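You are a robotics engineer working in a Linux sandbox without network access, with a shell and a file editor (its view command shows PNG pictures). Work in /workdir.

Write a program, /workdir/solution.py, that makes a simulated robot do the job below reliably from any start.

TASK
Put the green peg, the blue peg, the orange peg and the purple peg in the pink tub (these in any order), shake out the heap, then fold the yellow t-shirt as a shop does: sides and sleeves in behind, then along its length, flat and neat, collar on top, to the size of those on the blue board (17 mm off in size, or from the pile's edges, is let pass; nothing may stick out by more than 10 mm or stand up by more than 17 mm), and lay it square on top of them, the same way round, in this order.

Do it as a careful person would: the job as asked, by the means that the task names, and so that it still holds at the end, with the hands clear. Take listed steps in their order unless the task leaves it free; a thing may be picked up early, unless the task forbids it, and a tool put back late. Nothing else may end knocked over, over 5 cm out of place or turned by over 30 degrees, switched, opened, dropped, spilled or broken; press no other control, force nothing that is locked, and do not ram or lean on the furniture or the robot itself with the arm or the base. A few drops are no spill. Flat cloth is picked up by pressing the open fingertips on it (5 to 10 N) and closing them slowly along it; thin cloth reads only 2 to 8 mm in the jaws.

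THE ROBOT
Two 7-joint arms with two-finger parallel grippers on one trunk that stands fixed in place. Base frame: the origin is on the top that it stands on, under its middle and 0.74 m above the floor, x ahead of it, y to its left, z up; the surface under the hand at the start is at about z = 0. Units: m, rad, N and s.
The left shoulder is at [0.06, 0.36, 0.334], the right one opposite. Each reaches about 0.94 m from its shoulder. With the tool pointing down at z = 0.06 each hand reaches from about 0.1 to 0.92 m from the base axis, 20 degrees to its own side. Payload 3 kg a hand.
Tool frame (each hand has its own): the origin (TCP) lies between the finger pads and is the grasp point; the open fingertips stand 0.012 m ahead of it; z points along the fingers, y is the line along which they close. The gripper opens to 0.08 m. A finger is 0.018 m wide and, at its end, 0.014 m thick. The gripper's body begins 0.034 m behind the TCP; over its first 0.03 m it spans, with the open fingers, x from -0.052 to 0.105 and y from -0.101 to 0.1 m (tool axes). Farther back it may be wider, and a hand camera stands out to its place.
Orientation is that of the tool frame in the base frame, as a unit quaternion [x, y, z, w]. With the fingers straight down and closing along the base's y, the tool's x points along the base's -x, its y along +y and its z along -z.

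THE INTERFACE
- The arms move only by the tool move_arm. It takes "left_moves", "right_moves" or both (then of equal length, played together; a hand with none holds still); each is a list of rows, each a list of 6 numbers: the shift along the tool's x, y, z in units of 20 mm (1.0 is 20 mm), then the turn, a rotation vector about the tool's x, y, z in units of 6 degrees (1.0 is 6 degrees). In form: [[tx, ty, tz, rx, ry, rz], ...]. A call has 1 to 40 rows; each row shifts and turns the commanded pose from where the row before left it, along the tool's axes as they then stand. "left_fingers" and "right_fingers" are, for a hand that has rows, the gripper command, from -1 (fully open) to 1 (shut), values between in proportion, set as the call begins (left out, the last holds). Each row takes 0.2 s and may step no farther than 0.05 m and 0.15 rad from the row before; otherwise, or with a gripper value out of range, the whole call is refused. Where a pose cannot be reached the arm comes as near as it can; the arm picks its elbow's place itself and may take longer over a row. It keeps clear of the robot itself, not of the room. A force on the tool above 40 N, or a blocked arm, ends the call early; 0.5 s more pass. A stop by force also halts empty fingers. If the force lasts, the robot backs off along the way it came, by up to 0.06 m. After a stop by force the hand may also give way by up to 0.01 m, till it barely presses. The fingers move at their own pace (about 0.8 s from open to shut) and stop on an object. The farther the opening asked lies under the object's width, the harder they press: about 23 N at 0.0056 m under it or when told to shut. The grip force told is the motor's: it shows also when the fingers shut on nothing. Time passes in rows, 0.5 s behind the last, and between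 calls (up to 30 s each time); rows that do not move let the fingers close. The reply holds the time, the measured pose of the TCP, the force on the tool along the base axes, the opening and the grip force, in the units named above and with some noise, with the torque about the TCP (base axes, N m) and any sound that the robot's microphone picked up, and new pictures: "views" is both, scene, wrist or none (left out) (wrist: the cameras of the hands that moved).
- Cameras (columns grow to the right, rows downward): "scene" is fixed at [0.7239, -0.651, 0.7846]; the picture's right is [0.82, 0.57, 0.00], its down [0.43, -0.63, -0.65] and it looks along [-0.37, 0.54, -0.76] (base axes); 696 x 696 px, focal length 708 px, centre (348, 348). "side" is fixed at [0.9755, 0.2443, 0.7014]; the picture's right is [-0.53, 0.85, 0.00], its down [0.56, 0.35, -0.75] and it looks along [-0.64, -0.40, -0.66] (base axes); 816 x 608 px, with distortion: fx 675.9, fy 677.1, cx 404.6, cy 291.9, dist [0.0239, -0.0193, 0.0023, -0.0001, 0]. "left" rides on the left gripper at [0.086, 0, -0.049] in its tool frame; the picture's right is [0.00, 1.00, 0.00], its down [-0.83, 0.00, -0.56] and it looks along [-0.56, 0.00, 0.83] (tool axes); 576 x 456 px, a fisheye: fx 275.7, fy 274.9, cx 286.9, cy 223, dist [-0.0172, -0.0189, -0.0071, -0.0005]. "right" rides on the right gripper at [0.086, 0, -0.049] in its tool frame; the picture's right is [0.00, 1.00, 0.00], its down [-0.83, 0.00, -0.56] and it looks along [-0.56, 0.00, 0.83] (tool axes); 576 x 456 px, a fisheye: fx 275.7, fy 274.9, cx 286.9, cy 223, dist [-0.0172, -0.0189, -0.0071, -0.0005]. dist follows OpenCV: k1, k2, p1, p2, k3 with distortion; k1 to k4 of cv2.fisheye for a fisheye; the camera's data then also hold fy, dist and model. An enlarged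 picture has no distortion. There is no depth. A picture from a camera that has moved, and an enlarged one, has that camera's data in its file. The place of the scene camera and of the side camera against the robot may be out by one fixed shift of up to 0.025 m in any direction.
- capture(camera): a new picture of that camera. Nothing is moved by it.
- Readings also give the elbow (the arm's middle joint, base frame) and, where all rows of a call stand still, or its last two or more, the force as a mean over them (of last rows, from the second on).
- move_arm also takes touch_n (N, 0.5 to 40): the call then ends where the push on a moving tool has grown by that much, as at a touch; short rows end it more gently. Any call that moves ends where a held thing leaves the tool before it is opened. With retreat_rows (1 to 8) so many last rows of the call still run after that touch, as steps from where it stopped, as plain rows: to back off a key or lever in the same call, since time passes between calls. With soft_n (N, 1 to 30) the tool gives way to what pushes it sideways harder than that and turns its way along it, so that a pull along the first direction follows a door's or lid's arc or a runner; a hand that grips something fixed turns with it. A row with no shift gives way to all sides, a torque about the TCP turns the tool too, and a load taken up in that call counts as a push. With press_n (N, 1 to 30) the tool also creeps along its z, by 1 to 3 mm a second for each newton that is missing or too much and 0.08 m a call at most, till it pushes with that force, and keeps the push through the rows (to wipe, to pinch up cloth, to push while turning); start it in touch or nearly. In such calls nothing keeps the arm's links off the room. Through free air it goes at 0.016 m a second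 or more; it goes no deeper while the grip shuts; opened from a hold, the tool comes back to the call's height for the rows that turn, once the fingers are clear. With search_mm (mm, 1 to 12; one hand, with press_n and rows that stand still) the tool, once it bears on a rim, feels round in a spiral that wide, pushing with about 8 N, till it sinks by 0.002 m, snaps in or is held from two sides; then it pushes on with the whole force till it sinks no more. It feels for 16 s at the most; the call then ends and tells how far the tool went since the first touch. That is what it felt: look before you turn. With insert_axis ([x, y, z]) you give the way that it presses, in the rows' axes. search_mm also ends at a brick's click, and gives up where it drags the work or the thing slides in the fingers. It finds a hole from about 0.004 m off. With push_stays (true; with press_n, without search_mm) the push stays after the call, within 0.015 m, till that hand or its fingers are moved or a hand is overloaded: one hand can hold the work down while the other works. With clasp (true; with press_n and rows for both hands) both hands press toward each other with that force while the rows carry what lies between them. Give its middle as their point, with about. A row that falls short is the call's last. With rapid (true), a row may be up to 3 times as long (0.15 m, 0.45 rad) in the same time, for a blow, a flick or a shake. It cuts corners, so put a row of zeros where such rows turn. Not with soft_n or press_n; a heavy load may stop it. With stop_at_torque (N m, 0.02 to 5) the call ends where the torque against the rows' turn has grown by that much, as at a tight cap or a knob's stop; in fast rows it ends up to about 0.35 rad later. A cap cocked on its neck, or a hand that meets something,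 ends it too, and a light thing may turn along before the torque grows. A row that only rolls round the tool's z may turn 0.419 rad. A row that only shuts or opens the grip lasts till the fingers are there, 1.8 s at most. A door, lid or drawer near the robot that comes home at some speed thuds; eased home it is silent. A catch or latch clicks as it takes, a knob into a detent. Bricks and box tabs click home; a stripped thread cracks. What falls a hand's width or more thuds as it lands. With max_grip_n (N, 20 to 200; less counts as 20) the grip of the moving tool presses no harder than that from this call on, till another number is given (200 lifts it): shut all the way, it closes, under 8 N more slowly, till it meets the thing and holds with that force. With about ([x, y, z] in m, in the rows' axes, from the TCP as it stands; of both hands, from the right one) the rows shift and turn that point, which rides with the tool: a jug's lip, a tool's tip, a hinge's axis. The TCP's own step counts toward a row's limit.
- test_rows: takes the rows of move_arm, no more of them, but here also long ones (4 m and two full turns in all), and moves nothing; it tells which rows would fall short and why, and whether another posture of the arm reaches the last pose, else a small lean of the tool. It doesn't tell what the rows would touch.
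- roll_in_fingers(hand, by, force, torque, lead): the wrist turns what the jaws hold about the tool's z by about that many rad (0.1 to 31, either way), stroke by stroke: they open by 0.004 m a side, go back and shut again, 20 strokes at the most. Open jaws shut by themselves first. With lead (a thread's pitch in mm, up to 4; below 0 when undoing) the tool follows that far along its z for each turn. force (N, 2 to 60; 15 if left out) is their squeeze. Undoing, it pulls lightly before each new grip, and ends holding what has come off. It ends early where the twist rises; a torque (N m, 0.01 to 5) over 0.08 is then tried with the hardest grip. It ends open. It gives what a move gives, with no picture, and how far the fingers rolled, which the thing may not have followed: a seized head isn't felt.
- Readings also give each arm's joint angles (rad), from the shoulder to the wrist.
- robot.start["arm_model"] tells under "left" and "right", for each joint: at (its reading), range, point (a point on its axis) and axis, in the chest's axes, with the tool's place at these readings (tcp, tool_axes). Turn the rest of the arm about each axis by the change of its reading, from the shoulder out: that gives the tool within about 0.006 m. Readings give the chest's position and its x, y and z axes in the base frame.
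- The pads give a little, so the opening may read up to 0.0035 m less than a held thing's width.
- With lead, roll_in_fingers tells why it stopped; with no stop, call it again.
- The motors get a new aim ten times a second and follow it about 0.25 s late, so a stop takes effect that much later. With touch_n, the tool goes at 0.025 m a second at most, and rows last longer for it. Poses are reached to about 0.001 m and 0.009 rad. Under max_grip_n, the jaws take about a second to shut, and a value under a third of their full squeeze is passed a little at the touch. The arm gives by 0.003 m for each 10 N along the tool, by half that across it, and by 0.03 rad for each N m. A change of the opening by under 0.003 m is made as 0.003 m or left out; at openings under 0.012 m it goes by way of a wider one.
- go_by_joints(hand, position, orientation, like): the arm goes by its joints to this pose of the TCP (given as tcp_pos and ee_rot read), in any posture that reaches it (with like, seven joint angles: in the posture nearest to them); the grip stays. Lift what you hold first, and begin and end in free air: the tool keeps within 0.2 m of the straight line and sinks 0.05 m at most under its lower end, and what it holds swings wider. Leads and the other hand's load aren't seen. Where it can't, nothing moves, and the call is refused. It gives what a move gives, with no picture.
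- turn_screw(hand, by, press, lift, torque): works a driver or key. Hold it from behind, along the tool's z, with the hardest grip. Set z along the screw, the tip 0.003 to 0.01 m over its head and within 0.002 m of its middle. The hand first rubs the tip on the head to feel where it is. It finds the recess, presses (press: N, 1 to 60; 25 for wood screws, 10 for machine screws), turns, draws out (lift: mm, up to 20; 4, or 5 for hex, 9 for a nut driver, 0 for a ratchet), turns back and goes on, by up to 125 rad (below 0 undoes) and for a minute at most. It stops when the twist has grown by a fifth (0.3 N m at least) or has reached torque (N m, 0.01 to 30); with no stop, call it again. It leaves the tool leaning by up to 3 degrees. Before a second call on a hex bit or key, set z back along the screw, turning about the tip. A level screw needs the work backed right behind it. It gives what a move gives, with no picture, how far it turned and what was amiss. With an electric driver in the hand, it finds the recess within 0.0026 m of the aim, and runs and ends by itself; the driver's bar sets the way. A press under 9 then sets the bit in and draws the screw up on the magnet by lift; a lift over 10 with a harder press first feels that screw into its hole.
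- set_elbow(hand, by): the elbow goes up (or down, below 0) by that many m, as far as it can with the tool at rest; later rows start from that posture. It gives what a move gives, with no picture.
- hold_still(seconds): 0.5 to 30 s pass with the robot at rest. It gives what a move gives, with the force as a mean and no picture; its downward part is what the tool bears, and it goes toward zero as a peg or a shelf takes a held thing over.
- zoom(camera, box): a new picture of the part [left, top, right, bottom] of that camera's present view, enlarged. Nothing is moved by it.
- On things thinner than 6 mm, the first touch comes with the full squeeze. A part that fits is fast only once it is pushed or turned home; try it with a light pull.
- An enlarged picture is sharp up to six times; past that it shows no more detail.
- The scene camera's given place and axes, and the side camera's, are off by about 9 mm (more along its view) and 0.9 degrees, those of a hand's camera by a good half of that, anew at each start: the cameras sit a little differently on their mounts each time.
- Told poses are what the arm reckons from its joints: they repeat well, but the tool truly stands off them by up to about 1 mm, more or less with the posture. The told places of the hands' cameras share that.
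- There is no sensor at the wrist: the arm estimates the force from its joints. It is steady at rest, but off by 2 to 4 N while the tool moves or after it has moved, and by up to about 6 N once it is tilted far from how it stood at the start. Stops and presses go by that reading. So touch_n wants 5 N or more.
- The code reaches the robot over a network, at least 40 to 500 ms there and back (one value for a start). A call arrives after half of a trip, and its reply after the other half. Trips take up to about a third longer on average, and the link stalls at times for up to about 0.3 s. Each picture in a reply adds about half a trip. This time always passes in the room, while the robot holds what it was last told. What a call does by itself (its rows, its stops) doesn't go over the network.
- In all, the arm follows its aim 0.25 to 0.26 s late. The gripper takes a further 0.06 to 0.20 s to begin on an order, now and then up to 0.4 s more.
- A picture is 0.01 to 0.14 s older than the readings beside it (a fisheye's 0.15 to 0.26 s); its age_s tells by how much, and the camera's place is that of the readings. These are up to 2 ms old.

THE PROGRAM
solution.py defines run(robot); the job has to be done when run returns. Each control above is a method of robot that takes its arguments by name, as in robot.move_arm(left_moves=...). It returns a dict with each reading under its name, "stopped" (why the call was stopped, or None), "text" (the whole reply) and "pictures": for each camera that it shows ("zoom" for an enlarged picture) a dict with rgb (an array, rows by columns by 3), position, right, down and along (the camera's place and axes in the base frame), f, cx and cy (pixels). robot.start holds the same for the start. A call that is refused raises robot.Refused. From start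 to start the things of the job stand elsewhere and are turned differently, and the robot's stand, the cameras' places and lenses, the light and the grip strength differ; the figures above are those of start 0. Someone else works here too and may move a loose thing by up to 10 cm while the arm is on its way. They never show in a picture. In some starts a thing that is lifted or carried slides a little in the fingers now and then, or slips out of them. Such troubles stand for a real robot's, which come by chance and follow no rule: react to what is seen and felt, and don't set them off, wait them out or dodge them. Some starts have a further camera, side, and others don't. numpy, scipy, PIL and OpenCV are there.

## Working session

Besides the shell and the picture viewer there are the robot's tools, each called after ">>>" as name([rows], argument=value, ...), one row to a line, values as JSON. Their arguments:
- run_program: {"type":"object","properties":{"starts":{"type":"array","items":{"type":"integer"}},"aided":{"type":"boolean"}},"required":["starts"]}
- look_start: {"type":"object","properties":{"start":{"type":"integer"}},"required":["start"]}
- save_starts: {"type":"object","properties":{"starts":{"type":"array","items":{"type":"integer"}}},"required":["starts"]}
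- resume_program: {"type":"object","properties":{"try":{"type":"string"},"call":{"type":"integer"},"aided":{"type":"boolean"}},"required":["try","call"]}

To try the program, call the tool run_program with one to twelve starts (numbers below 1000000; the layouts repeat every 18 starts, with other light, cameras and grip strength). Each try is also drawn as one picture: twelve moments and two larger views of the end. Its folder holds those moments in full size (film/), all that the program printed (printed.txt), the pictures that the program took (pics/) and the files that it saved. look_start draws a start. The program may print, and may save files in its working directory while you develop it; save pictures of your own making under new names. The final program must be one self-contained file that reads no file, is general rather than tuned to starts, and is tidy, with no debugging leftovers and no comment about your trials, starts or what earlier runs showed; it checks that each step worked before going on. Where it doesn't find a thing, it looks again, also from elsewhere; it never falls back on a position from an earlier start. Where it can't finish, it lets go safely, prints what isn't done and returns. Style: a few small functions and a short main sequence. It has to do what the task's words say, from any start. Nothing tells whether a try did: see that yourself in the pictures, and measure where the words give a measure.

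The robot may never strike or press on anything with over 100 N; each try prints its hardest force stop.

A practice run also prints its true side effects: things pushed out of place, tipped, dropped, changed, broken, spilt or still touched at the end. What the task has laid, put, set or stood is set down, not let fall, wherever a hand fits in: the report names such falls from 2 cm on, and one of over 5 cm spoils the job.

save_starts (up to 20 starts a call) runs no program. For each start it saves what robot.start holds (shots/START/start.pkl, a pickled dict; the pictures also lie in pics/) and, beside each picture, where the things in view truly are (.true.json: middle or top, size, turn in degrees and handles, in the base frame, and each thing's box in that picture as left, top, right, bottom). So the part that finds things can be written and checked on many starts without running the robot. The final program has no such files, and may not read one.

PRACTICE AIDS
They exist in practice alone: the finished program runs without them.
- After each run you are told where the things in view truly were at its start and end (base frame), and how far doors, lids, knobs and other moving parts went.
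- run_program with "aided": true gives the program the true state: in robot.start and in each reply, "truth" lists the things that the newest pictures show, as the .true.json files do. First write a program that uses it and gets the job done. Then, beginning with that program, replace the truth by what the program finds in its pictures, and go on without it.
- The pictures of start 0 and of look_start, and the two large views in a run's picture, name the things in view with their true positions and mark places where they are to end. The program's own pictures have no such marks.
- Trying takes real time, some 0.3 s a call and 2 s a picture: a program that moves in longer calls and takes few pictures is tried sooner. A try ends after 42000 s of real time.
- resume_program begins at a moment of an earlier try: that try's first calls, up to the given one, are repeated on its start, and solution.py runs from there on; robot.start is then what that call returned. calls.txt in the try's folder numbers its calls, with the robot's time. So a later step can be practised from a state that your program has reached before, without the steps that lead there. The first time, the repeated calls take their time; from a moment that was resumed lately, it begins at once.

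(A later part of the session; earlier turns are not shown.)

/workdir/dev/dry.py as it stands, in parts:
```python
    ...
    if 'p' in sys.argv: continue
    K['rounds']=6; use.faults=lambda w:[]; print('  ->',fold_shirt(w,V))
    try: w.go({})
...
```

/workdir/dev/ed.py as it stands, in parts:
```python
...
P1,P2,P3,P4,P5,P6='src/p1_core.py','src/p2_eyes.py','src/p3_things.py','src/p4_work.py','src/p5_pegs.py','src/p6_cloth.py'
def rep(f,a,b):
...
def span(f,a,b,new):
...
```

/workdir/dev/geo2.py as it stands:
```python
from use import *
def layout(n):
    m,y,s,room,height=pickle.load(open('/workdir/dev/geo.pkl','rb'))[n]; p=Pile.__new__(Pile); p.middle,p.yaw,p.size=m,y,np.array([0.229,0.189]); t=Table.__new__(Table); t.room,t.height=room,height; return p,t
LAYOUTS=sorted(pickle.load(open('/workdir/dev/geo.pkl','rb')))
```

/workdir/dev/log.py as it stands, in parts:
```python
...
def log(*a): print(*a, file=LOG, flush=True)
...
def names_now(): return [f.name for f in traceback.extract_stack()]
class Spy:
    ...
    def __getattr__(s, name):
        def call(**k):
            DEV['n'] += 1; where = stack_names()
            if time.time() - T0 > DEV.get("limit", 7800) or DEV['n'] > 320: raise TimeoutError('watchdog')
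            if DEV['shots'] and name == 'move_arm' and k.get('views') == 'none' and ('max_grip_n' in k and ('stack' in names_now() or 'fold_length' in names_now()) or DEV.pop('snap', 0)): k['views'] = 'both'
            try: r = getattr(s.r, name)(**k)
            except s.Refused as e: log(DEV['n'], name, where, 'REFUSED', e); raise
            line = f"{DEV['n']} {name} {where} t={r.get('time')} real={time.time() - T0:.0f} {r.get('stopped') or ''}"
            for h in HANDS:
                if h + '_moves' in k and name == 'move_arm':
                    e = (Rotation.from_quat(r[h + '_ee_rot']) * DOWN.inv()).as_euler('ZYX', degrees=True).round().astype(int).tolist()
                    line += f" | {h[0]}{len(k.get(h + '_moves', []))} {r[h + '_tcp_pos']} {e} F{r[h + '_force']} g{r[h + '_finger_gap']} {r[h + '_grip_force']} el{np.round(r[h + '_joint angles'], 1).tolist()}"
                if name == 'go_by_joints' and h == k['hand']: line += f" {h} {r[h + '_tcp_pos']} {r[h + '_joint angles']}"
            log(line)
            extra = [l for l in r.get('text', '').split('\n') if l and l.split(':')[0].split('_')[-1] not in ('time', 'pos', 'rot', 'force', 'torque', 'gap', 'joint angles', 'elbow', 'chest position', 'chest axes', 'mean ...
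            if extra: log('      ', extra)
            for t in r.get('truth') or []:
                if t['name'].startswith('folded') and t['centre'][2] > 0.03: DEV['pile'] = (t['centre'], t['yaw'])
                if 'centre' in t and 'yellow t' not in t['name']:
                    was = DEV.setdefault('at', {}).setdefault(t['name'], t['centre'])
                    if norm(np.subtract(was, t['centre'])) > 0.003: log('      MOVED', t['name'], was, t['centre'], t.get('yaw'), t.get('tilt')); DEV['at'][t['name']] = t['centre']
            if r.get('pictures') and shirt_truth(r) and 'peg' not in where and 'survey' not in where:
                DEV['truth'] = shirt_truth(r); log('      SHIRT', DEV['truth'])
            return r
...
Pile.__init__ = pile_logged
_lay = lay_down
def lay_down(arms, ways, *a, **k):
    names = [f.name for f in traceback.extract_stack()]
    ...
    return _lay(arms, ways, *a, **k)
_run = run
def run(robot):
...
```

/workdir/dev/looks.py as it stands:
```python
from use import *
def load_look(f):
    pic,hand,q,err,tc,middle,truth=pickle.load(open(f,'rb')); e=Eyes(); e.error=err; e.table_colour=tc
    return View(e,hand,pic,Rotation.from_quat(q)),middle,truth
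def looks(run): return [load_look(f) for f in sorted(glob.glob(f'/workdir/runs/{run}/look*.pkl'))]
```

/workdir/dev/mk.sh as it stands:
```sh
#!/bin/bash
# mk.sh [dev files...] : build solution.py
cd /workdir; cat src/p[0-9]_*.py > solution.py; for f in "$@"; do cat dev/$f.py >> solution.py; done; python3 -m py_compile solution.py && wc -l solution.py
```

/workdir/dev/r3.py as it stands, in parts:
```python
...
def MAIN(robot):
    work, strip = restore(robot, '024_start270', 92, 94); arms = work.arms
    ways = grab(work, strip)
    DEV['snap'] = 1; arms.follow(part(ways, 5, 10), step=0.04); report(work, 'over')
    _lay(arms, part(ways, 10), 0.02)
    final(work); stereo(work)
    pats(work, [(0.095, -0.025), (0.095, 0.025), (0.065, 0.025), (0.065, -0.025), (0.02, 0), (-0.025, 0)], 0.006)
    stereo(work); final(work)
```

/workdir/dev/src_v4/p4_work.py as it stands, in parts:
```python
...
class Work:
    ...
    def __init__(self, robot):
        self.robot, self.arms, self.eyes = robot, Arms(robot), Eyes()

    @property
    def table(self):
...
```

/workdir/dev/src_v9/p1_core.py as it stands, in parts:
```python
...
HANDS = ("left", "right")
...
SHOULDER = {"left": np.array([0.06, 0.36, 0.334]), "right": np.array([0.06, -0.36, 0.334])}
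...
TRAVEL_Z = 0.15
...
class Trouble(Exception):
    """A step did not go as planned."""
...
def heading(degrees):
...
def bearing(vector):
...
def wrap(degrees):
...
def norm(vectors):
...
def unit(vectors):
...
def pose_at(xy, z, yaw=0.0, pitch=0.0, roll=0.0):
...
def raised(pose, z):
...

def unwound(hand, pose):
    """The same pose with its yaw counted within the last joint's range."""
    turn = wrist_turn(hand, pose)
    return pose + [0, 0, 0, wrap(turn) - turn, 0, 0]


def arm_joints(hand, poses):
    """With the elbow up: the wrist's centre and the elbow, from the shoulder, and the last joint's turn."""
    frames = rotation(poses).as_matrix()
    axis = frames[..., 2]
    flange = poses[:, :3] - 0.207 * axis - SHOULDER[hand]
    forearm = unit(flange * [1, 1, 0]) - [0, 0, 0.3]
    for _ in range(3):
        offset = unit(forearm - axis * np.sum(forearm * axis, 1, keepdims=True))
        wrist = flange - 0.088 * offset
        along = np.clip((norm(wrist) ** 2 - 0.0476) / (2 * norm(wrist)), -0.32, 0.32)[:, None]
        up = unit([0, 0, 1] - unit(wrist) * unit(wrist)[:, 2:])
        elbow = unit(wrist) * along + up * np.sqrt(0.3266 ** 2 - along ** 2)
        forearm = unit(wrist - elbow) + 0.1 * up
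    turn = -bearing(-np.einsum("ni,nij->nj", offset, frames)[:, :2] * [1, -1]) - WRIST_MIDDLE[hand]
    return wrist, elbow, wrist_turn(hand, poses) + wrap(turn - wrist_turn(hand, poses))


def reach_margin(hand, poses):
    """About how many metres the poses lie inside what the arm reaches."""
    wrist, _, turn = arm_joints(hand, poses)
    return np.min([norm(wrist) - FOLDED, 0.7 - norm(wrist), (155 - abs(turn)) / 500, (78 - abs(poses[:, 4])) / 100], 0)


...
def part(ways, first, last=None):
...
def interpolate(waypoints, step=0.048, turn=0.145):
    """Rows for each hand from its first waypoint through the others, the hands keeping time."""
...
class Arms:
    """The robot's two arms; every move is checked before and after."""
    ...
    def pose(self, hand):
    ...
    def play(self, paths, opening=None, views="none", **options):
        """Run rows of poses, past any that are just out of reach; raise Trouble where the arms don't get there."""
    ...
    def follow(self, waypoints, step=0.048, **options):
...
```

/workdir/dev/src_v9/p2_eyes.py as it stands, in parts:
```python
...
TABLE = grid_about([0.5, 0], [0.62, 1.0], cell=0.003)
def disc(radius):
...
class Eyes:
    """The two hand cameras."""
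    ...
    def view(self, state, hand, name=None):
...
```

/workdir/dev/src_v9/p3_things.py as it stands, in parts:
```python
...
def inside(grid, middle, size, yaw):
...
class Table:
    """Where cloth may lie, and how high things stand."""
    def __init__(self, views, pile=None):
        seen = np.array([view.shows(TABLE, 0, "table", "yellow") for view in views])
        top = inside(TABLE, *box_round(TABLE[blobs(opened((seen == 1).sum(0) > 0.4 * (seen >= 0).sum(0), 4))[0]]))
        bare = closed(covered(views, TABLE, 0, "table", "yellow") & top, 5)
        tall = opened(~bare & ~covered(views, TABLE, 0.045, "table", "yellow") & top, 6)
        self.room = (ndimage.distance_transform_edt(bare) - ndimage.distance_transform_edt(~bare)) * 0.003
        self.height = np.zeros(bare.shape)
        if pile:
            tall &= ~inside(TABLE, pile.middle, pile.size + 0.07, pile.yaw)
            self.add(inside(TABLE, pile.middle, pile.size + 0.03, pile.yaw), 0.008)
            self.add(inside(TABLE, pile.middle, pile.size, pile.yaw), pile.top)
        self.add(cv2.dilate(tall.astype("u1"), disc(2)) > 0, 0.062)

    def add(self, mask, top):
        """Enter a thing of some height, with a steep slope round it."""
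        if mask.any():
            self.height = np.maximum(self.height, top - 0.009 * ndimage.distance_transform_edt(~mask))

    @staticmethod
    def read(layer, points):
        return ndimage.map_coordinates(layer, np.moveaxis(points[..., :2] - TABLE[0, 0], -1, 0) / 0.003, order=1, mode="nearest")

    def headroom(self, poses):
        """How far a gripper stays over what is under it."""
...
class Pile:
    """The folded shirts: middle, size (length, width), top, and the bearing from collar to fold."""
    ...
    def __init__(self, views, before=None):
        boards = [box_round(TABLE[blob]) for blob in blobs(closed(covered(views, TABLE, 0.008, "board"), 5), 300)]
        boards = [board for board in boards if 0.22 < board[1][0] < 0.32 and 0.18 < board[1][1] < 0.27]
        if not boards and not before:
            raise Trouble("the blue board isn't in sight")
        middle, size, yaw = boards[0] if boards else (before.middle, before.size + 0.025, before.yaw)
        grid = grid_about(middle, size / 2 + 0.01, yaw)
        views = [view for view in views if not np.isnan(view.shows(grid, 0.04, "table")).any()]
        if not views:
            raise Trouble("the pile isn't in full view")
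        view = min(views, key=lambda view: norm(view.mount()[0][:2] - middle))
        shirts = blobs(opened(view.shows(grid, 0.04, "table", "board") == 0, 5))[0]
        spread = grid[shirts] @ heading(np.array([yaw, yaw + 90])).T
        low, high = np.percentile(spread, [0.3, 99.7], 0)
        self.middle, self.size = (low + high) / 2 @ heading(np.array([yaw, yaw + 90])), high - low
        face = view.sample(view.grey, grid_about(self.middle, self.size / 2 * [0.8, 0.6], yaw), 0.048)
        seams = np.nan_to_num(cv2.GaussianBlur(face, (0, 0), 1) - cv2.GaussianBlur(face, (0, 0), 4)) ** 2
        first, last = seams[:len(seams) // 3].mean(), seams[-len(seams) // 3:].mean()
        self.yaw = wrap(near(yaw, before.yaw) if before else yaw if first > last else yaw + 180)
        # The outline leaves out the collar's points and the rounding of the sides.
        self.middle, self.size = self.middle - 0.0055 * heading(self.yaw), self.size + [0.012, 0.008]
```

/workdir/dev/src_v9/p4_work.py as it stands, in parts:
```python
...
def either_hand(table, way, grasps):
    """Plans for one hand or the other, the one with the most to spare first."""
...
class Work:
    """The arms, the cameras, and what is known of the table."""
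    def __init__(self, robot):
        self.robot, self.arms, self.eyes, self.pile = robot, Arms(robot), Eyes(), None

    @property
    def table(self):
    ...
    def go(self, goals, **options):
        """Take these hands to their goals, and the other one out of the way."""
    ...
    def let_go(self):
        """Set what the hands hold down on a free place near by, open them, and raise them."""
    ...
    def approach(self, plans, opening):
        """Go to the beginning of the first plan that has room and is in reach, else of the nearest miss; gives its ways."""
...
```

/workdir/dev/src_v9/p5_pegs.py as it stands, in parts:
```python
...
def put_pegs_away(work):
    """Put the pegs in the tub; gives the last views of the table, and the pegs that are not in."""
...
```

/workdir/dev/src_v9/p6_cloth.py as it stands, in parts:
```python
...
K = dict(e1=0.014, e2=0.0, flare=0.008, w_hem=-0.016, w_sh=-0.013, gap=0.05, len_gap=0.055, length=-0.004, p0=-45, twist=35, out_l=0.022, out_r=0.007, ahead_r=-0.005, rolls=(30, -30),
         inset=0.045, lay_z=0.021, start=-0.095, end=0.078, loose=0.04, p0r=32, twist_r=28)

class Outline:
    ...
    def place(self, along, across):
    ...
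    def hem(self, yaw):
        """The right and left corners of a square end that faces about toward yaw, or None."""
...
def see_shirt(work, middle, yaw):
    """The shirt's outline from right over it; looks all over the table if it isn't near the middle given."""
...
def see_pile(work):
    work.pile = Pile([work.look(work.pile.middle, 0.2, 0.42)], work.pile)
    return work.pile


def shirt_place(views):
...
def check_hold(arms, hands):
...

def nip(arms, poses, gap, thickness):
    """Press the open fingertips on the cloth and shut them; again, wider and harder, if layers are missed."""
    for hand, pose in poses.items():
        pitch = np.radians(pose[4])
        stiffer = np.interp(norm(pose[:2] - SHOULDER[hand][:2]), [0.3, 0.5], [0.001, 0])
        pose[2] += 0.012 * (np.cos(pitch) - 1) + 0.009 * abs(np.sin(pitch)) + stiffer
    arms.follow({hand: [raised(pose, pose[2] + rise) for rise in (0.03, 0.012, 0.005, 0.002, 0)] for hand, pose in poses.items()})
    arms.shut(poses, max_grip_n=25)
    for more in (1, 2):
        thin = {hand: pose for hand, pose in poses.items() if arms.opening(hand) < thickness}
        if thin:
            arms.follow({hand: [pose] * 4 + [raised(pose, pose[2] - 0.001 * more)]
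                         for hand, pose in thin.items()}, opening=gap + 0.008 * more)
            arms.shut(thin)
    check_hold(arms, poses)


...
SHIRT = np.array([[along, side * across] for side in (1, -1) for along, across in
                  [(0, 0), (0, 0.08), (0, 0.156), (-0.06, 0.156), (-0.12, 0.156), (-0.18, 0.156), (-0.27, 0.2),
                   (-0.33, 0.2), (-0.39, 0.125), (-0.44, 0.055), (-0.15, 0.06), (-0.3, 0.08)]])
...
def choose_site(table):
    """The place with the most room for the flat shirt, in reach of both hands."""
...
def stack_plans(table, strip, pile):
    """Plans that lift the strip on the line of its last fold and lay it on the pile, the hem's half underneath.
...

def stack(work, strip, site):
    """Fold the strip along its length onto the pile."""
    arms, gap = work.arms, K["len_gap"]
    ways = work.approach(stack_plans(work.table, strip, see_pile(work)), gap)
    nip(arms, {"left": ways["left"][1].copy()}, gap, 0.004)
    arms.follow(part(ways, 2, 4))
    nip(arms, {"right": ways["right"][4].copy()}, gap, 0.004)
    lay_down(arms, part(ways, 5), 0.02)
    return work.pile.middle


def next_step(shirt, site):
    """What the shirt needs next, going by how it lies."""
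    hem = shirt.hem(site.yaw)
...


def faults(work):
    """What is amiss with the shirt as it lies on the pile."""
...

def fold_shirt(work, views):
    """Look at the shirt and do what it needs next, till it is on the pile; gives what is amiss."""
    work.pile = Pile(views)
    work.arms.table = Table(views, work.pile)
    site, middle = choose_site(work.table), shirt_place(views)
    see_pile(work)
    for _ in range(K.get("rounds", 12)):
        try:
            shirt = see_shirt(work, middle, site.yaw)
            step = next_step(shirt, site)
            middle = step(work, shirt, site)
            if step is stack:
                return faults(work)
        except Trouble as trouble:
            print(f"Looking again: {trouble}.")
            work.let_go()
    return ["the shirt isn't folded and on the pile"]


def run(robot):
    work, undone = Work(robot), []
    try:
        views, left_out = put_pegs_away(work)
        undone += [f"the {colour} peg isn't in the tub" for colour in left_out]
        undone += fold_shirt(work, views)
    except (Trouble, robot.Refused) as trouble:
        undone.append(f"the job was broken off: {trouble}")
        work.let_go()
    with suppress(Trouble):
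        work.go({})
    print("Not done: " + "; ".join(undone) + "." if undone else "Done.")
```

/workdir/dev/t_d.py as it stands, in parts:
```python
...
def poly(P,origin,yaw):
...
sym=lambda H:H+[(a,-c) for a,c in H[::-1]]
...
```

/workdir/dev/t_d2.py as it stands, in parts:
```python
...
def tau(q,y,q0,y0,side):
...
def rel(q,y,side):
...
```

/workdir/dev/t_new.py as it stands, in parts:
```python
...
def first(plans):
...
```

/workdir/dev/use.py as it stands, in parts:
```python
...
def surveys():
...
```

```bash
cd /workdir; cp -r src dev/src_v10; cat > /tmp/e1.py <<'EOF'
from ed import *
span(P3,'        self.room = (ndimage','    def add(self, mask, top):','''        if pile:
            tall &= ~inside(TABLE, pile.middle, pile.size + 0.07, pile.yaw)
            bare &= ~inside(TABLE, (pile.middle + pile.in_reach()) / 2, pile.size + 0.02, pile.yaw)
        self.room = (ndimage.distance_transform_edt(bare) - ndimage.distance_transform_edt(~bare)) * 0.003
        self.height = np.zeros(bare.shape)
        self.add(cv2.dilate(tall.astype("u1"), disc(2)) > 0, 0.062)
        self.without_pile = self.height
        if pile:
            self.set_pile(pile)

    def set_pile(self, pile):
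        self.height = self.without_pile
        self.add(inside(TABLE, pile.middle, pile.size + 0.03, pile.yaw), 0.008)
        self.add(inside(TABLE, pile.middle, pile.size, pile.yaw), pile.top)

''')
rep(P3,'''self.size + [0.012, 0.008]
''','''self.size + [0.012, 0.008]

    def quarter(self, vector):
        """Which of the pile's four directions, counted from its own bearing, is nearest to a vector."""
        return int(np.round((bearing(vector) - self.yaw) / 90))

    def in_reach(self):
        """Its middle, or else the nearest place along one of its axes where both hands can work on it."""
        toward = max((SHOULDER[hand][:2] - self.middle for hand in HANDS), key=norm)
        way = heading(self.yaw + 90 * self.quarter(toward))
        return self.middle + way * max(norm(toward) - K["reach"], 0) / (way @ unit(toward))
''')
rep(P4,'''self.robot, self.arms, self.eyes, self.pile = robot, Arms(robot), Eyes(), None
''','''self.robot, self.arms, self.eyes = robot, Arms(robot), Eyes()
        self.pile, self.pushed_from = None, None
''')
rep(P6,'twist_r=28)','twist_r=28, reach=0.92, rounds=12)')
rep(P6,'''0.2, 0.42)], work.pile)
    return work.pile
''','''0.2, 0.42)], work.pile)
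    work.table.set_pile(work.pile)
    return work.pile
''')
rep(P6,'''def nip(arms''','''def tip_rise(pose):
    """How much higher a pitched hand must be for its fingertips to go no deeper than an upright one's."""
    return heading(abs(pose[4])) @ [0.012, 0.009] - 0.012


def nip(arms''')
rep(P6,'''        pitch = np.radians(pose[4])
        stiffer = np.interp(norm(pose[:2] - SHOULDER[hand][:2]), [0.3, 0.5], [0.001, 0])
        pose[2] += 0.012 * (np.cos(pitch) - 1) + 0.009 * abs(np.sin(pitch)) + stiffer
''','''        stiffer = np.interp(norm(pose[:2] - SHOULDER[hand][:2]), [0.3, 0.5], [0.001, 0])
        pose[2] += tip_rise(pose) + stiffer
''')
rep(P6,'''def stack(work, strip, site):
    """Fold the strip along its length onto the pile."""
    arms, gap = work.arms, K["len_gap"]
    ways = work.approach(stack_plans(work.table, strip, see_pile(work)), gap)
''','''def push_pile(work, goal):
    """Push the board by its edge, along one of its axes, till the pile has come to a place."""
    arms, pile = work.arms, work.pile
    hand, quarter = min(HANDS, key=lambda hand: norm(pile.middle - SHOULDER[hand][:2])), pile.quarter(goal - pile.middle)
    travel = pile.yaw + 90 * quarter
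    touch, far = pile.middle - (pile.size[quarter % 2] / 2 + 0.023) * heading(travel), (goal - pile.middle) @ heading(travel)
    way = [unwound(hand, pose_at(touch + out * heading(travel), z, travel + 180, 40)) for out, z in
           ((-0.025, 0.13), (-0.025, 0.03), (-0.025, 0.0175), (far, 0.0175), (far - 0.02, 0.0175), (far - 0.03, 0.08))]
    work.go({hand: way[0]}, opening=0.08)
    arms.follow({hand: way[1:2]})
    pile.middle = goal
    arms.play(interpolate({hand: [arms.pose(hand), *way[2:]]}, 0.012))
    work.table.set_pile(pile)
    if norm(see_pile(work).middle - goal) > 0.03:
        raise Trouble("the board didn't go where it was pushed")


def put_pile_back(work):
    if work.pushed_from is not None:
        if norm(see_pile(work).middle - work.pushed_from) > 0.015:
            push_pile(work, work.pushed_from)
        work.pushed_from = None


def stack(work, strip, site):
    """Fold the strip along its length onto the pile; a board that is out of reach is pushed nearer first."""
    arms, gap, pile = work.arms, K["len_gap"], see_pile(work)
    if norm(pile.in_reach() - pile.middle) > 0.015:
        work.pushed_from = pile.middle
        push_pile(work, pile.in_reach())
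    ways = work.approach(stack_plans(work.table, strip, work.pile), gap)
''')
rep(P6,'''def next_step(shirt''','''def pat(work):
    """Press the shirt on the pile flat with the open fingertips."""
    pile, across = work.pile, [-0.066, -0.022, 0.022, 0.066]
    spots = np.c_[[-0.005] * 4 + [0.045] * 4, across + across[::-1]] @ heading(np.array([pile.yaw, pile.yaw + 90]))
    way = [pose_at(pile.middle + spot, pile.top + 0.018, pile.yaw + 90) for spot in spots]
    plans = either_hand(work.table, [raised(way[0], TRAVEL_Z), *way], dict.fromkeys(range(1, 9), (0.3, 0.1, 2)))
    (hand, way), = work.approach(plans, 0.08).items()
    dabs = [raised(pose, pose[2] + tip_rise(pose) + rise) for pose in way[1:] for rise in (0.042, 0, 0, 0.042)]
    work.arms.follow({hand: [*dabs, raised(way[-1], TRAVEL_Z)]}, step=0.03)


def next_step(shirt''')
span(P6,'def fold_shirt(work, views):',None,'''def fold_shirt(work, views):
    """Look at the shirt and do what it needs next, till it is on the pile."""
    work.pile = Pile(views)
    work.arms.table = Table(views, work.pile)
    site, middle = choose_site(work.table), shirt_place(views)
    see_pile(work)
    for _ in range(K["rounds"]):
        try:
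            shirt = see_shirt(work, middle, site.yaw)
            step = next_step(shirt, site)
            middle = step(work, shirt, site)
            if step is stack:
                return
        except Trouble as trouble:
            print(f"Looking again: {trouble}.")
            work.let_go()
            put_pile_back(work)
    raise Trouble("the shirt isn't folded and on the pile")


def run(robot):
    work, undone = Work(robot), []
    try:
        views, left_out = put_pegs_away(work)
        undone += [f"the {colour} peg isn't in the tub" for colour in left_out]
        fold_shirt(work, views)
        pat(work)
        undone += faults(work)
    except (Trouble, robot.Refused) as trouble:
        undone.append(f"the job was broken off: {trouble}")
        work.let_go()
    try:
        put_pile_back(work)
        work.go({})
    except (Trouble, robot.Refused) as trouble:
        undone.append(f"the table isn't left in order: {trouble}")
        work.let_go()
    print("Not done: " + "; ".join(undone) + "." if undone else "Done.")
''')
EOF
PYTHONPATH=dev python3 /tmp/e1.py; dev/mk.sh
cat > dev/t_5.py <<'EOF'
from use import *
from t_d import poly,sym
from t_d2 import tau,rel
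import time
for n,S,T in surveys():
    if n%18!=5: continue
    e=Eyes(); V=[e.view(r,h) for r in S for h in HANDS]
    for reach in (0.95,0.93,0.92,0.90,0.88):
        K['reach']=reach; pile=Pile(V); tab=Table(V,pile); site=choose_site(tab)
        room=tab.read(Table(V).room, site.hem+SHIRT@heading(np.array([site.yaw,site.yaw+90]))).min()
        strip=poly(sym([(0,.086),(-.42,.09),(-.446,.055)]),site.hem+0.015*heading(site.yaw+90),site.yaw)
        home=pile.middle; pile.middle=pile.in_reach(); tab.set_pile(pile)
        q=(strip.points-pile.middle)@heading(np.array([pile.yaw,pile.yaw+90])).T; gap=-q[abs(q[:,0])<0.13,1].max()-0.11
        P=stack_plans(tab,strip,pile); p=([p for p in P if p.lack<0.002] or [min(P,key=lambda p:p.lack)])[0]; L,R=p.ways['left'],p.ways['right']
        print(reach,'push %.3f'%norm(home-pile.middle),site.hem.round(3),site.yaw,'room %.3f gap %.3f lack %.3f cost %.0f'%(room,gap,p.lack,p.cost),'Rreach',reach_margin('right',R).round(3)[9:])
        print('    L'+rel(L[1],strip.yaw,1)[3],'p0 %d mid %d'%(rel(L[1],strip.yaw,1)[1],rel(L[4],strip.yaw,1)[1]),' '.join('%d(%d/%d/%d)'%(tau(q,pile.yaw,L[1],strip.yaw,1),*rel(q,pile.yaw,1)[:3]) for q in L[9:15]),
      '\n    R'+rel(R[4],strip.yaw,-1)[3],'%d'%rel(R[4],strip.yaw,-1)[1],' '.join('%d(%d/%d/%d)'%(tau(q,pile.yaw,R[4],strip.yaw,-1),*rel(q,pile.yaw,-1)[:3]) for q in R[9:]),flush=True)
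EOF
cd dev; OMP_NUM_THREADS=1 python3 t_5.py
```

```text
1295 solution.py
0.95 push 0.097 [0.635 0.171] -5 room 0.045 gap 0.057 lack 0.017 cost 654 Rreach [ 0.002  0.004  0.008  0.002  0.002 -0.005 -0.017  0.003]
    Lo p0 -43 mid 29 33(0/-10/29) 33(0/-10/29) 32(0/-10/29) 23(2/-20/32) 24(5/-20/35) 20(7/-24/36) 
    Ri -10 70(-1/60/0) 70(-1/59/0) 68(-1/57/-2) 56(-5/46/1) 55(-12/43/7) 61(-18/51/4) 61(-22/51/1) 66(-19/55/6)
0.93 push 0.117 [0.698 0.171] 0 room 0.042 gap 0.039 lack 0.000 cost 17 Rreach [0.087 0.088 0.077 0.05  0.026 0.002 0.001 0.002]
    Lo p0 -43 mid 12 33(0/-10/30) 33(0/-10/30) 33(0/-10/31) 20(0/-22/30) 20(1/-22/27) 21(3/-22/25) 
    Ro 23 36(0/59/0) 36(0/59/0) 36(0/59/0) 26(0/50/8) 25(-1/49/12) 24(-3/47/16) 32(-8/56/5) 26(-1/50/16)
0.92 push 0.127 [0.698 0.171] 0 room 0.042 gap 0.029 lack 0.003 cost 36 Rreach [0.097 0.098 0.087 0.057 0.03  0.002 0.002 0.002]
    Lo p0 -43 mid 6 33(0/-10/29) 33(0/-10/29) 33(0/-10/29) 19(0/-23/25) 20(3/-23/25) 21(6/-22/26) 
    Ro 24 35(0/59/0) 35(0/59/0) 35(0/59/0) 25(0/50/11) 25(0/49/17) 24(-2/48/22) 28(-6/52/17) 27(-4/51/24)
0.9 push 0.148 [0.626 0.162] 0 room 0.035 gap 0.020 lack 0.001 cost 14 Rreach [0.119 0.116 0.106 0.078 0.051 0.02  0.003 0.013]
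    Lo p0 -43 mid 11 33(0/-9/-28) 33(0/-9/-28) 33(0/-9/-28) 24(0/-18/-6) 25(2/-18/14) 23(4/-20/31) 
    Ro 24 35(0/60/0) 35(0/60/0) 36(0/60/0) 28(0/52/9) 26(0/50/14) 23(-2/47/21) 24(-1/48/22) 25(-1/49/24)
0.88 push 0.168 [0.689 0.162] 0 room 0.034 gap -0.002 lack 0.001 cost 43 Rreach [0.138 0.137 0.126 0.096 0.068 0.034 0.017 0.028]
    Lo p0 -43 mid -3 33(0/-9/-25) 33(0/-9/-24) 33(0/-9/-26) 23(0/-19/-5) 27(2/-16/13) 24(3/-19/29) 
    Ro 24 35(0/60/0) 35(0/60/0) 35(0/60/0) 27(0/51/8) 25(-1/49/14) 20(-1/44/21) 20(-1/44/21) 20(-1/44/22)
```

```bash
cd /workdir; sed -i 's/reach=0.92/reach=0.915/' src/p6_cloth.py; cat > dev/t_pat.py <<'EOF'
from geo2 import *
import time
class A:
    def follow(s,w,**k): s.w=w
class W:
    def approach(s,plans,o): s.p=([p for p in plans if p.lack<=0.002] or [min(plans,key=lambda p:p.lack)])[0]; return s.p.ways
for n in LAYOUTS:
    w=W(); w.arms=A(); w.pile,w.table=layout(n); t=time.time(); pat(w); (h,way),=w.p.ways.items()
    print(n,h,'lack %.3f cost %.1f t %.1f'%(w.p.lack,w.p.cost,time.time()-t),[tuple(np.r_[wrap(q[3]-w.pile.yaw),q[4:]].round().astype(int).tolist()) for q in way[1:]],flush=True)
EOF
cd dev; OMP_NUM_THREADS=1 python3 t_pat.py
```

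```text
0 right lack 0.000 cost 0.0 t 0.3 [(90, 0, 0), (90, 0, 0), (90, 0, 0), (90, 0, 0), (90, 0, 0), (90, 0, 0), (90, 0, 0), (90, 0, 0)]
1 left lack 0.003 cost 177.4 t 0.3 [(-90, 17, 0), (-94, 26, 0), (-98, 37, 0), (-94, 48, 0), (-90, 53, 0), (-91, 39, 0), (-91, 28, 0), (-90, 17, 0)]
2 right lack 0.000 cost 0.2 t 0.2 [(90, 0, 0), (90, 0, 0), (90, -1, 0), (90, -5, 0), (90, -1, 0), (90, 0, 0), (90, 0, 0), (90, 0, 0)]
3 right lack 0.000 cost 0.4 t 0.1 [(90, 0, 0), (90, 0, 0), (90, -1, 0), (90, -6, 0), (90, -5, 0), (90, -1, 0), (90, 0, 0), (90, 0, 0)]
4 right lack 0.000 cost 0.0 t 0.1 [(90, 0, 0), (90, 0, 0), (90, 0, 0), (90, 0, 0), (90, 0, 0), (90, 0, 0), (90, 0, 0), (90, 0, 0)]
5 left lack 0.000 cost 0.0 t 0.1 [(-90, 0, 0), (-90, 0, 0), (-90, 0, 0), (-90, 0, 0), (-90, 0, 0), (-90, 0, 0), (-90, 0, 0), (-90, 0, 0)]
6 right lack 0.000 cost 0.0 t 0.3 [(90, 0, 0), (90, 0, 0), (90, -1, 0), (90, -2, 0), (90, 0, 0), (90, 0, 0), (90, 0, 0), (90, 0, 0)]
7 right lack 0.000 cost 0.0 t 0.3 [(90, 0, 0), (90, 0, 0), (90, 0, 0), (90, 0, 0), (90, 0, 0), (90, 0, 0), (90, 0, 0), (90, 0, 0)]
8 right lack 0.000 cost 0.1 t 0.1 [(90, 0, 0), (90, 0, 0), (90, -1, 0), (90, -4, 0), (90, -1, 0), (90, 0, 0), (90, 0, 0), (90, 0, 0)]
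9 right lack 0.000 cost 2.2 t 0.3 [(90, 0, 0), (90, -1, 0), (90, -4, 0), (90, -16, 0), (90, -7, 0), (90, -2, 0), (90, 0, 0), (90, 0, 0)]
10 right lack 0.000 cost 0.0 t 0.1 [(90, 0, 0), (90, 0, 0), (90, 0, 0), (90, 0, 0), (90, 0, 0), (90, 0, 0), (90, 0, 0), (90, 0, 0)]
11 right lack 0.000 cost 6.4 t 0.2 [(90, 0, 0), (90, -1, 0), (90, -3, 0), (89, -11, 0), (90, -25, 0), (90, -6, 0), (90, -2, 0), (90, -1, 0)]
12 right lack 0.000 cost 0.0 t 0.3 [(90, 0, 0), (90, 0, 0), (90, 0, 0), (90, -1, 0), (90, 0, 0), (90, 0, 0), (90, 0, 0), (90, 0, 0)]
13 right lack 0.000 cost 14.1 t 0.3 [(90, 0, 0), (90, -1, 0), (90, -5, 0), (90, -18, 0), (90, -26, 0), (90, -7, 0), (90, -2, 0), (90, -1, 0)]
14 right lack 0.000 cost 9.1 t 0.1 [(90, 0, 0), (90, -2, 0), (90, -6, 0), (90, -24, 0), (90, -25, 0), (90, 3, 0), (90, 1, 0), (90, 0, 0)]
16 right lack 0.000 cost 1.2 t 0.3 [(90, 0, 0), (90, 0, 0), (90, -1, 0), (90, -4, 0), (90, -12, 0), (90, -3, 0), (90, -1, 0), (90, 0, 0)]
```

```bash
cd /workdir/dev; cat > /tmp/t.py <<'EOF'
from geo2 import *
for n in LAYOUTS:
    p,t=layout(n); ax=heading(np.array([p.yaw,p.yaw+90])); b=(SHOULDER['left'][:2]-p.middle)@ax.T
    print(n,b.round(3),round(p.yaw),norm(b-[0.045,0.066]).round(3),norm(b-[-0.005,0.066]).round(3), 'mast',(-p.middle@ax.T).round(3))
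EOF
PYTHONPATH=. python3 /tmp/t.py
```

```text
Traceback (most recent call last):
  File "/tmp/t.py", line 1, in <module>
    from geo2 import *
  File "/workdir/dev/geo2.py", line 1, in <module>
    from use import *
  File "/workdir/dev/use.py", line 1, in <module>
    import sys,glob,pickle,numpy as np,cv2
ModuleNotFoundError: No module named 'cv2'
```

```bash
cd /workdir/dev; echo $PYTHONPATH; cp /tmp/t.py t_tmp.py; python3 t_tmp.py
```

```text
0 [-0.079  0.218] 44 0.196 0.168 mast [-0.37  -0.002]
1 [0.054 0.187] 62 0.122 0.135 mast [-0.291  0.069]
2 [-0.053  0.221] 35 0.184 0.162 mast [-0.309 -0.039]
3 [0.004 0.231] 27 0.17 0.165 mast [-0.215 -0.061]
4 [0.011 0.257] 30 0.194 0.191 mast [-0.221 -0.025]
5 [-0.397 -0.344] -18 0.603 0.568 mast [-0.345 -0.705]
6 [-0.052  0.229] 47 0.19 0.17 mast [-0.354  0.025]
7 [-0.069  0.23 ] 42 0.199 0.176 mast [-0.355  0.002]
8 [-0.007  0.235] 25 0.177 0.169 mast [-0.216 -0.064]
9 [-0.073  0.2  ] 47 0.178 0.15 mast [-0.377 -0.001]
10 [-0.043  0.249] 37 0.203 0.186 mast [-0.306 -0.005]
11 [0.088 0.199] 70 0.14 0.163 mast [-0.271  0.134]
12 [-0.021  0.24 ] 41 0.186 0.175 mast [-0.304  0.009]
13 [0.07  0.201] 70 0.137 0.155 mast [-0.289  0.133]
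14 [0.035 0.207] 43 0.141 0.147 mast [-0.253 -0.017]
16 [0.058 0.221] 66 0.156 0.167 mast [-0.295  0.13 ]
```

```bash
cd /workdir; cat > /tmp/e2.py <<'EOF'
from ed import *
span(P6,'def pat(work):','def next_step(shirt','''def pat_plans(table, pile):
    """Plans that go over the shirt's folded end and its middle, as far to the left as there is room."""
    for leftmost in (0.066, 0.055, 0.044):
        spots = np.array(list(itertools.product((-0.005, 0.045), np.linspace(-0.066, leftmost, 4))))
        way = [pose_at(pile.middle + spot, pile.top + 0.018, pile.yaw + 90) for spot in spots @ heading(np.array([pile.yaw, pile.yaw + 90]))]
        yield from either_hand(table, [raised(way[0], TRAVEL_Z), *way], dict.fromkeys(range(1, 9), (0.3, 0.1, 2)))


def pat(work):
    """Press the shirt on the pile flat with the open fingertips."""
    pile = work.pile
    work.table.add(inside(TABLE, pile.middle, pile.size, pile.yaw), pile.top + 0.01)
    (hand, way), = work.approach(pat_plans(work.table, pile), 0.08).items()
    dabs = [raised(pose, pose[2] + tip_rise(pose) + rise) for pose in way[1:] for rise in (0.042, 0, 0, 0.042)]
    work.arms.follow({hand: [*dabs, raised(way[-1], TRAVEL_Z)]}, step=0.03)


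''')
EOF
PYTHONPATH=dev python3 /tmp/e2.py; cd dev; sed -i 's/def approach(s,plans,o): s.p=/def approach(s,plans,o): plans=list(plans); s.p=/; s/print(n,h,/print(n,h,((way[-1,:2]-w.pile.middle)@heading(w.pile.yaw+90)).round(3),/' t_pat.py; OMP_NUM_THREADS=1 python3 t_pat.py
```

```text
0 right 0.066 lack 0.000 cost 0.0 t 0.5 [(90, 0, 0), (90, 0, 0), (90, 0, 0), (90, 0, 0), (90, 0, 0), (90, 0, 0), (90, 0, 0), (90, 0, 0)]
1 right 0.044 lack 0.000 cost 15.7 t 0.7 [(90, 0, 0), (90, 0, 0), (90, 0, 0), (91, -11, 0), (90, 1, 0), (90, 0, 0), (90, 0, 0), (90, -21, 0)]
2 right 0.066 lack 0.000 cost 0.8 t 0.5 [(90, 0, 0), (90, 0, 0), (90, 0, 0), (89, -5, 0), (90, 0, 0), (90, 0, 0), (90, 0, 0), (90, 0, 0)]
3 right 0.066 lack 0.000 cost 1.0 t 0.6 [(90, 0, 0), (90, 0, 0), (90, 0, 0), (90, -5, 0), (90, 1, 0), (90, 0, 0), (90, 0, 0), (90, -2, 0)]
4 right 0.066 lack 0.000 cost 0.0 t 0.5 [(90, 0, 0), (90, 0, 0), (90, 0, 0), (90, 0, 0), (90, 0, 0), (90, 0, 0), (90, 0, 0), (90, 0, 0)]
5 left 0.066 lack 0.000 cost 0.0 t 0.4 [(-90, 0, 0), (-90, 0, 0), (-90, 0, 0), (-90, 0, 0), (-90, 0, 0), (-90, 0, 0), (-90, 0, 0), (-90, 0, 0)]
6 right 0.066 lack 0.000 cost 0.1 t 0.5 [(90, 0, 0), (90, 0, 0), (90, 0, 0), (90, -2, 0), (90, 0, 0), (90, 0, 0), (90, 0, 0), (90, 0, 0)]
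7 right 0.066 lack 0.000 cost 0.0 t 0.7 [(90, 0, 0), (90, 0, 0), (90, 0, 0), (90, 0, 0), (90, 0, 0), (90, 0, 0), (90, 0, 0), (90, 0, 0)]
8 right 0.066 lack 0.000 cost 0.4 t 0.5 [(90, 0, 0), (90, 0, 0), (90, 0, 0), (90, -4, 0), (90, 0, 0), (90, 0, 0), (90, 0, 0), (90, 0, 0)]
9 right 0.066 lack 0.000 cost 7.6 t 0.7 [(90, 0, 0), (90, 0, 0), (90, 7, 0), (89, -15, 0), (90, 1, 0), (90, 0, 0), (90, 0, 0), (92, -4, 0)]
10 right 0.066 lack 0.000 cost 0.0 t 0.4 [(90, 0, 0), (90, 0, 0), (90, 0, 0), (90, 0, 0), (90, 0, 0), (90, 0, 0), (90, 0, 0), (90, 0, 0)]
11 right 0.066 lack 0.000 cost 24.9 t 0.7 [(90, 0, 0), (90, 0, 0), (90, 0, 0), (86, -7, 0), (90, 1, 0), (90, 0, 0), (90, 0, 0), (92, -21, 0)]
12 right 0.066 lack 0.000 cost 0.0 t 0.5 [(90, 0, 0), (90, 0, 0), (90, 0, 0), (90, -1, 0), (90, 0, 0), (90, 0, 0), (90, 0, 0), (90, 0, 0)]
13 right 0.055 lack 0.000 cost 7.5 t 0.8 [(90, 0, 0), (90, 0, 0), (90, 0, 0), (90, -2, 0), (90, 0, 0), (90, 0, 0), (90, 0, 0), (90, -18, 0)]
14 right 0.066 lack 0.000 cost 29.0 t 0.6 [(90, 0, 0), (90, 0, 0), (90, 0, 0), (90, -19, 0), (90, 2, 0), (90, 0, 0), (90, 0, 0), (90, -21, 0)]
16 right 0.066 lack 0.000 cost 5.0 t 0.6 [(90, 0, 0), (90, 0, 0), (90, 0, 0), (90, -2, 0), (90, 0, 0), (90, 0, 0), (90, 8, 0), (90, -12, 0)]
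```

```bash
cd /workdir; cat > /tmp/e3.py <<'EOF'
from ed import *
rep(P6,'''    lay_down(arms, part(ways, 5), 0.02)
''','''    arms.follow(part(ways, 5, 10), step=0.04)
    check_hold(arms, HANDS)
    lay_down(arms, part(ways, 10), 0.02)
''')
span('dev/log.py','_lay = lay_down\n','_run = run','_lay = lay_down\n')
rep('dev/log.py',"""('max_grip_n' in k and ('stack' in names_now() or 'fold_length' in names_now()) or DEV.pop('snap', 0))""","""(('max_grip_n' in k or len(k.get('left_moves', [])) > 8) and 'stack' in names_now() and 'go' not in names_now() or DEV.pop('snap', 0))""")
rep('dev/dry.py',"print('  ->',fold_shirt(w,V))","\n    try: fold_shirt(w,V); pat(w); put_pile_back(w)\n    except Trouble as e: print('   TROUBLE',e)")
EOF
PYTHONPATH=dev:$PYTHONPATH python3 /tmp/e3.py; sed -i "s/use.faults=lambda w:\[\]; $/use.faults=lambda w:[]/" dev/dry.py; cd dev; OMP_NUM_THREADS=1 python3 dry.py 5 1 11 12 2>&1 | cut -c1-250
```

```text
1 
   fold_shirt #8 lack 0.003 cost 161 t 4.6 {'l': [(-45, 44, 0), (-45, -18, 0), (-45, 10, -15)], 'r': [(-45, 51, 0), (-45, 41, 0), (-45, 60, 0)]}
   !! 48 ['stack', 'lay_down', 'follow'] right (np.float64(-0.269), 'reach', 20, [0.29, 0.22, 0.12, 292.38, 72.83, 21.6])
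   calls 54 time 194
5 
   !! 43 ['fold_shirt', 'stack', 'push_pile'] left (np.float64(-0.041), 'head', 6, [0.57, 0.66, 0.02, 72.32, 40.0, 0.0])
   fold_shirt #1 lack 0.000 cost 10 t 1.5 {'l': [(-90, 44, 0), (-83, -11, 3), (-90, 10, 15)], 'r': [(90, -38, 0), (90, -24, 0), (90, -60, 0)]}
   !! 60 ['<module>', 'put_pile_back', 'push_pile'] left (np.float64(-0.041), 'head', 6, [0.47, 0.35, 0.02, -107.68, 40.0, 0.0])
   calls 62 time 214
11 
   fold_shirt #1 lack 0.002 cost 51 t 5.5 {'l': [(-40, 44, 0), (-40, -12, 0), (-40, 10, -13)], 'r': [(140, -38, 0), (140, -24, 0), (140, -60, -1)]}
   calls 53 time 183
12 
   fold_shirt #1 lack 0.000 cost 25 t 4.5 {'l': [(-35, 44, 0), (-35, -18, 0), (-35, 10, 15)], 'r': [(-35, 51, 0), (-35, 41, 0), (-35, 60, 0)]}
   calls 54 time 185
```

```bash
cd /workdir; cat > /tmp/e4.py <<'EOF'
from ed import *
s=open(P1).read(); i=s.index('def unwound('); j=s.index('def arm_joints(')
s=s[:i]+s[j:]
s=s.replace('def reach_margin(','''def unwound(hand, pose):
    """The same pose with its yaw counted within the last joint's range."""
    turn = arm_joints(hand, pose[None])[2][0]
    return pose + [0, 0, 0, wrap(turn) - turn, 0, 0]


def reach_margin(''')
open(P1,'w').write(s)
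EOF
PYTHONPATH=dev:$PYTHONPATH python3 /tmp/e4.py; cd dev; OMP_NUM_THREADS=1 python3 t_d2.py 2>&1 | cut -c1-250; for s in 270 272 273 274 279 283; do grep -A2 "PLAN" ../runs/024_start$s/log.txt | grep -B1 -A1 "left" | tail -20 | grep "right" | awk '{ if (length($0)>600) print }' | sed 's/\], \[/\n/g' | sed -n '5p;10p;13p;15p' | tr '\n' '|'; echo; done
```

```text
 0 lack 0.000 cost   17 t  3 apart  1/46 Lo p0 -43 mid 14 24(-10/-12/62) 24(-11/-11/61) 31(-2/-10/55) 19(0/-23/31) 21(1/-21/28) 23(3/-20/29)  Ro 23 36/0 27/9 20/23
 1 lack 0.002 cost  145 t  3 apart  39/60 Lo p0 -43 mid 20 30(0/-12/1) 11(1/-31/5) 0(-2/-43/7) -17(-4/-60/43) 2(-19/-33/48) 0(0/-42/40)  Ri 41 36/-39 25/-39 21/5
 2 lack 0.000 cost   26 t  2 apart  1/47 Lo p0 -43 mid 12 19(-18/-14/54) 19(-17/-13/61) 28(-6/-11/63) 20(0/-22/41) 20(0/-23/29) 22(3/-22/28)  Ro 23 36/0 27/7 20/20
 3 lack 0.007 cost  194 t  1 Lbody  42/61 Lo p0 -43 mid 30 33(0/-9/-20) 35(0/-7/-26) 27(-8/-18/-39) 3(6/-39/-4) 9(0/-33/22) 20(8/-24/29)  Ro -6 66/1 84/23 53/22
 4 lack 0.000 cost   28 t  1 apart  1/43 Lo p0 -42 mid 15 31(-2/-10/21) 24(-7/-17/16) 17(-10/-23/20) 13(-1/-29/23) 19(0/-23/27) 23(4/-20/26)  Ro 23 35/4 33/1 22/20
 5 lack 0.106 cost 38907 t  3 Rreach 40/43 Lo p0 -41 mid 8 31(0/-9/-30) 31(0/-9/-30) 31(0/-9/-30) 21(0/-20/-8) 17(3/-24/10) 12(3/-29/24)  Ro 25 37/-2 33/2 33/12
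 6 lack 0.000 cost   22 t  2 apart  1/48 Lo p0 -43 mid 15 24(-8/-16/36) 22(-12/-14/56) 25(-8/-13/56) 18(0/-24/33) 21(0/-22/29) 23(3/-20/29)  Ro 23 36/0 28/8 22/23
 7 lack 0.000 cost   16 t  2 apart  1/44 Lo p0 -43 mid 15 27(-7/-12/53) 26(-7/-12/61) 28(-4/-12/51) 22(0/-20/33) 22(1/-21/31) 23(5/-20/33)  Ro 23 36/0 27/9 21/21
 8 lack 0.000 cost   41 t  2 apart  1/45 Lo p0 -43 mid 14 27(-4/-14/24) 16(-11/-23/30) 13(-16/-24/36) 11(-2/-31/33) 16(-1/-26/26) 21(2/-22/26)  Ro 23 35/3 34/0 25/18
 9 lack 0.000 cost   35 t  2 apart  1/50 Lo p0 -42 mid 15 16(-21/-12/66) 16(-21/-12/66) 29(-4/-10/61) 21(0/-21/42) 22(2/-21/32) 22(5/-21/29)  Ro 23 36/0 27/11 20/21
10 lack 0.000 cost   17 t  4 apart  1/45 Lo p0 -43 mid 15 29(-3/-11/45) 23(-9/-14/51) 24(-8/-14/45) 20(0/-22/32) 21(0/-21/30) 23(4/-20/32)  Ro 23 36/0 28/9 22/21
11 lack 0.002 cost   55 t  5 apart  44/58 Lo p0 -42 mid 15 32(-1/-9/4) 33(-2/-9/-9) 32(-11/-14/-36) -12(9/-56/26) -7(6/-51/33) -2(11/-47/34)  Ro 23 37/-4 47/-16 29/8
12 lack 0.000 cost   32 t  4 apart  1/45 Lo p0 -43 mid 19 28(-6/-12/30) 18(-15/-19/40) 18(-14/-19/43) 15(-1/-27/35) 19(4/-25/34) 22(7/-23/36)  Ri 42 17/-2 10/4 6/17
13 lack 0.002 cost  119 t  4 apart  36/51 Lo p0 -42 mid 21 28(-3/-13/8) 12(-1/-29/11) 1(-2/-40/11) -19(2/-62/46) -2(0/-45/40) 1(1/-40/37)  Ri 42 34/-24 25/-12 21/14
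14 lack 0.001 cost   85 t  6 apart  39/54 Lo p0 -42 mid 14 29(-4/-12/5) 18(-11/-23/2) 4(-15/-36/17) -7(3/-51/48) 5(4/-38/39) 12(7/-31/33)  Ro 23 41/-5 40/-9 28/20
16 lack 0.001 cost   34 t  6 apart  43/58 Lo p0 -43 mid 20 33(0/-10/-30) 33(0/-10/-30) 33(0/-10/-31) 10(-5/-33/-25) 4(-11/-39/-6) 11(20/-39/51)  Ri 41 18/0 13/14 24/10
0.433, -0.079, 0.012, 139, -24, 0|0.256, 0.128, 0.303, 133, -60, 0|0.322, 0.192, 0.164, 133, -52, 9|0.384, 0.257, 0.082, 130, -44, 22|
0.466, -0.11, 0.012, 135, -24, 0|0.204, 0.078, 0.303, 125, -60, 0|0.279, 0.132, 0.164, 125, -51, 10|0.349, 0.187, 0.082, 124, -40, 23|
0.406, -0.114, 0.012, 131, -19, 0|0.123, 0.035, 0.303, 118, -60, 1|0.203, 0.079, 0.164, 114, -58, 2|0.281, 0.124, 0.082, 112, -43, 21|
0.415, -0.144, 0.012, 128, -24, 0|0.132, 0.012, 0.303, 120, -60, 5|0.211, 0.06, 0.164, 118, -56, 6|0.286, 0.108, 0.082, 118, -44, 21|
0.451, -0.071, 0.012, 143, -24, 0|0.262, 0.146, 0.303, 137, -60, 0|0.323, 0.215, 0.164, 135, -54, 8|0.381, 0.283, 0.082, 131, -45, 24|
0.443, -0.088, 0.012, 133, -24, 0|0.285, 0.111, 0.303, 159, -60, -2|0.316, 0.198, 0.164, 153, -69, -23|0.343, 0.283, 0.082, 146, -61, 16|
```

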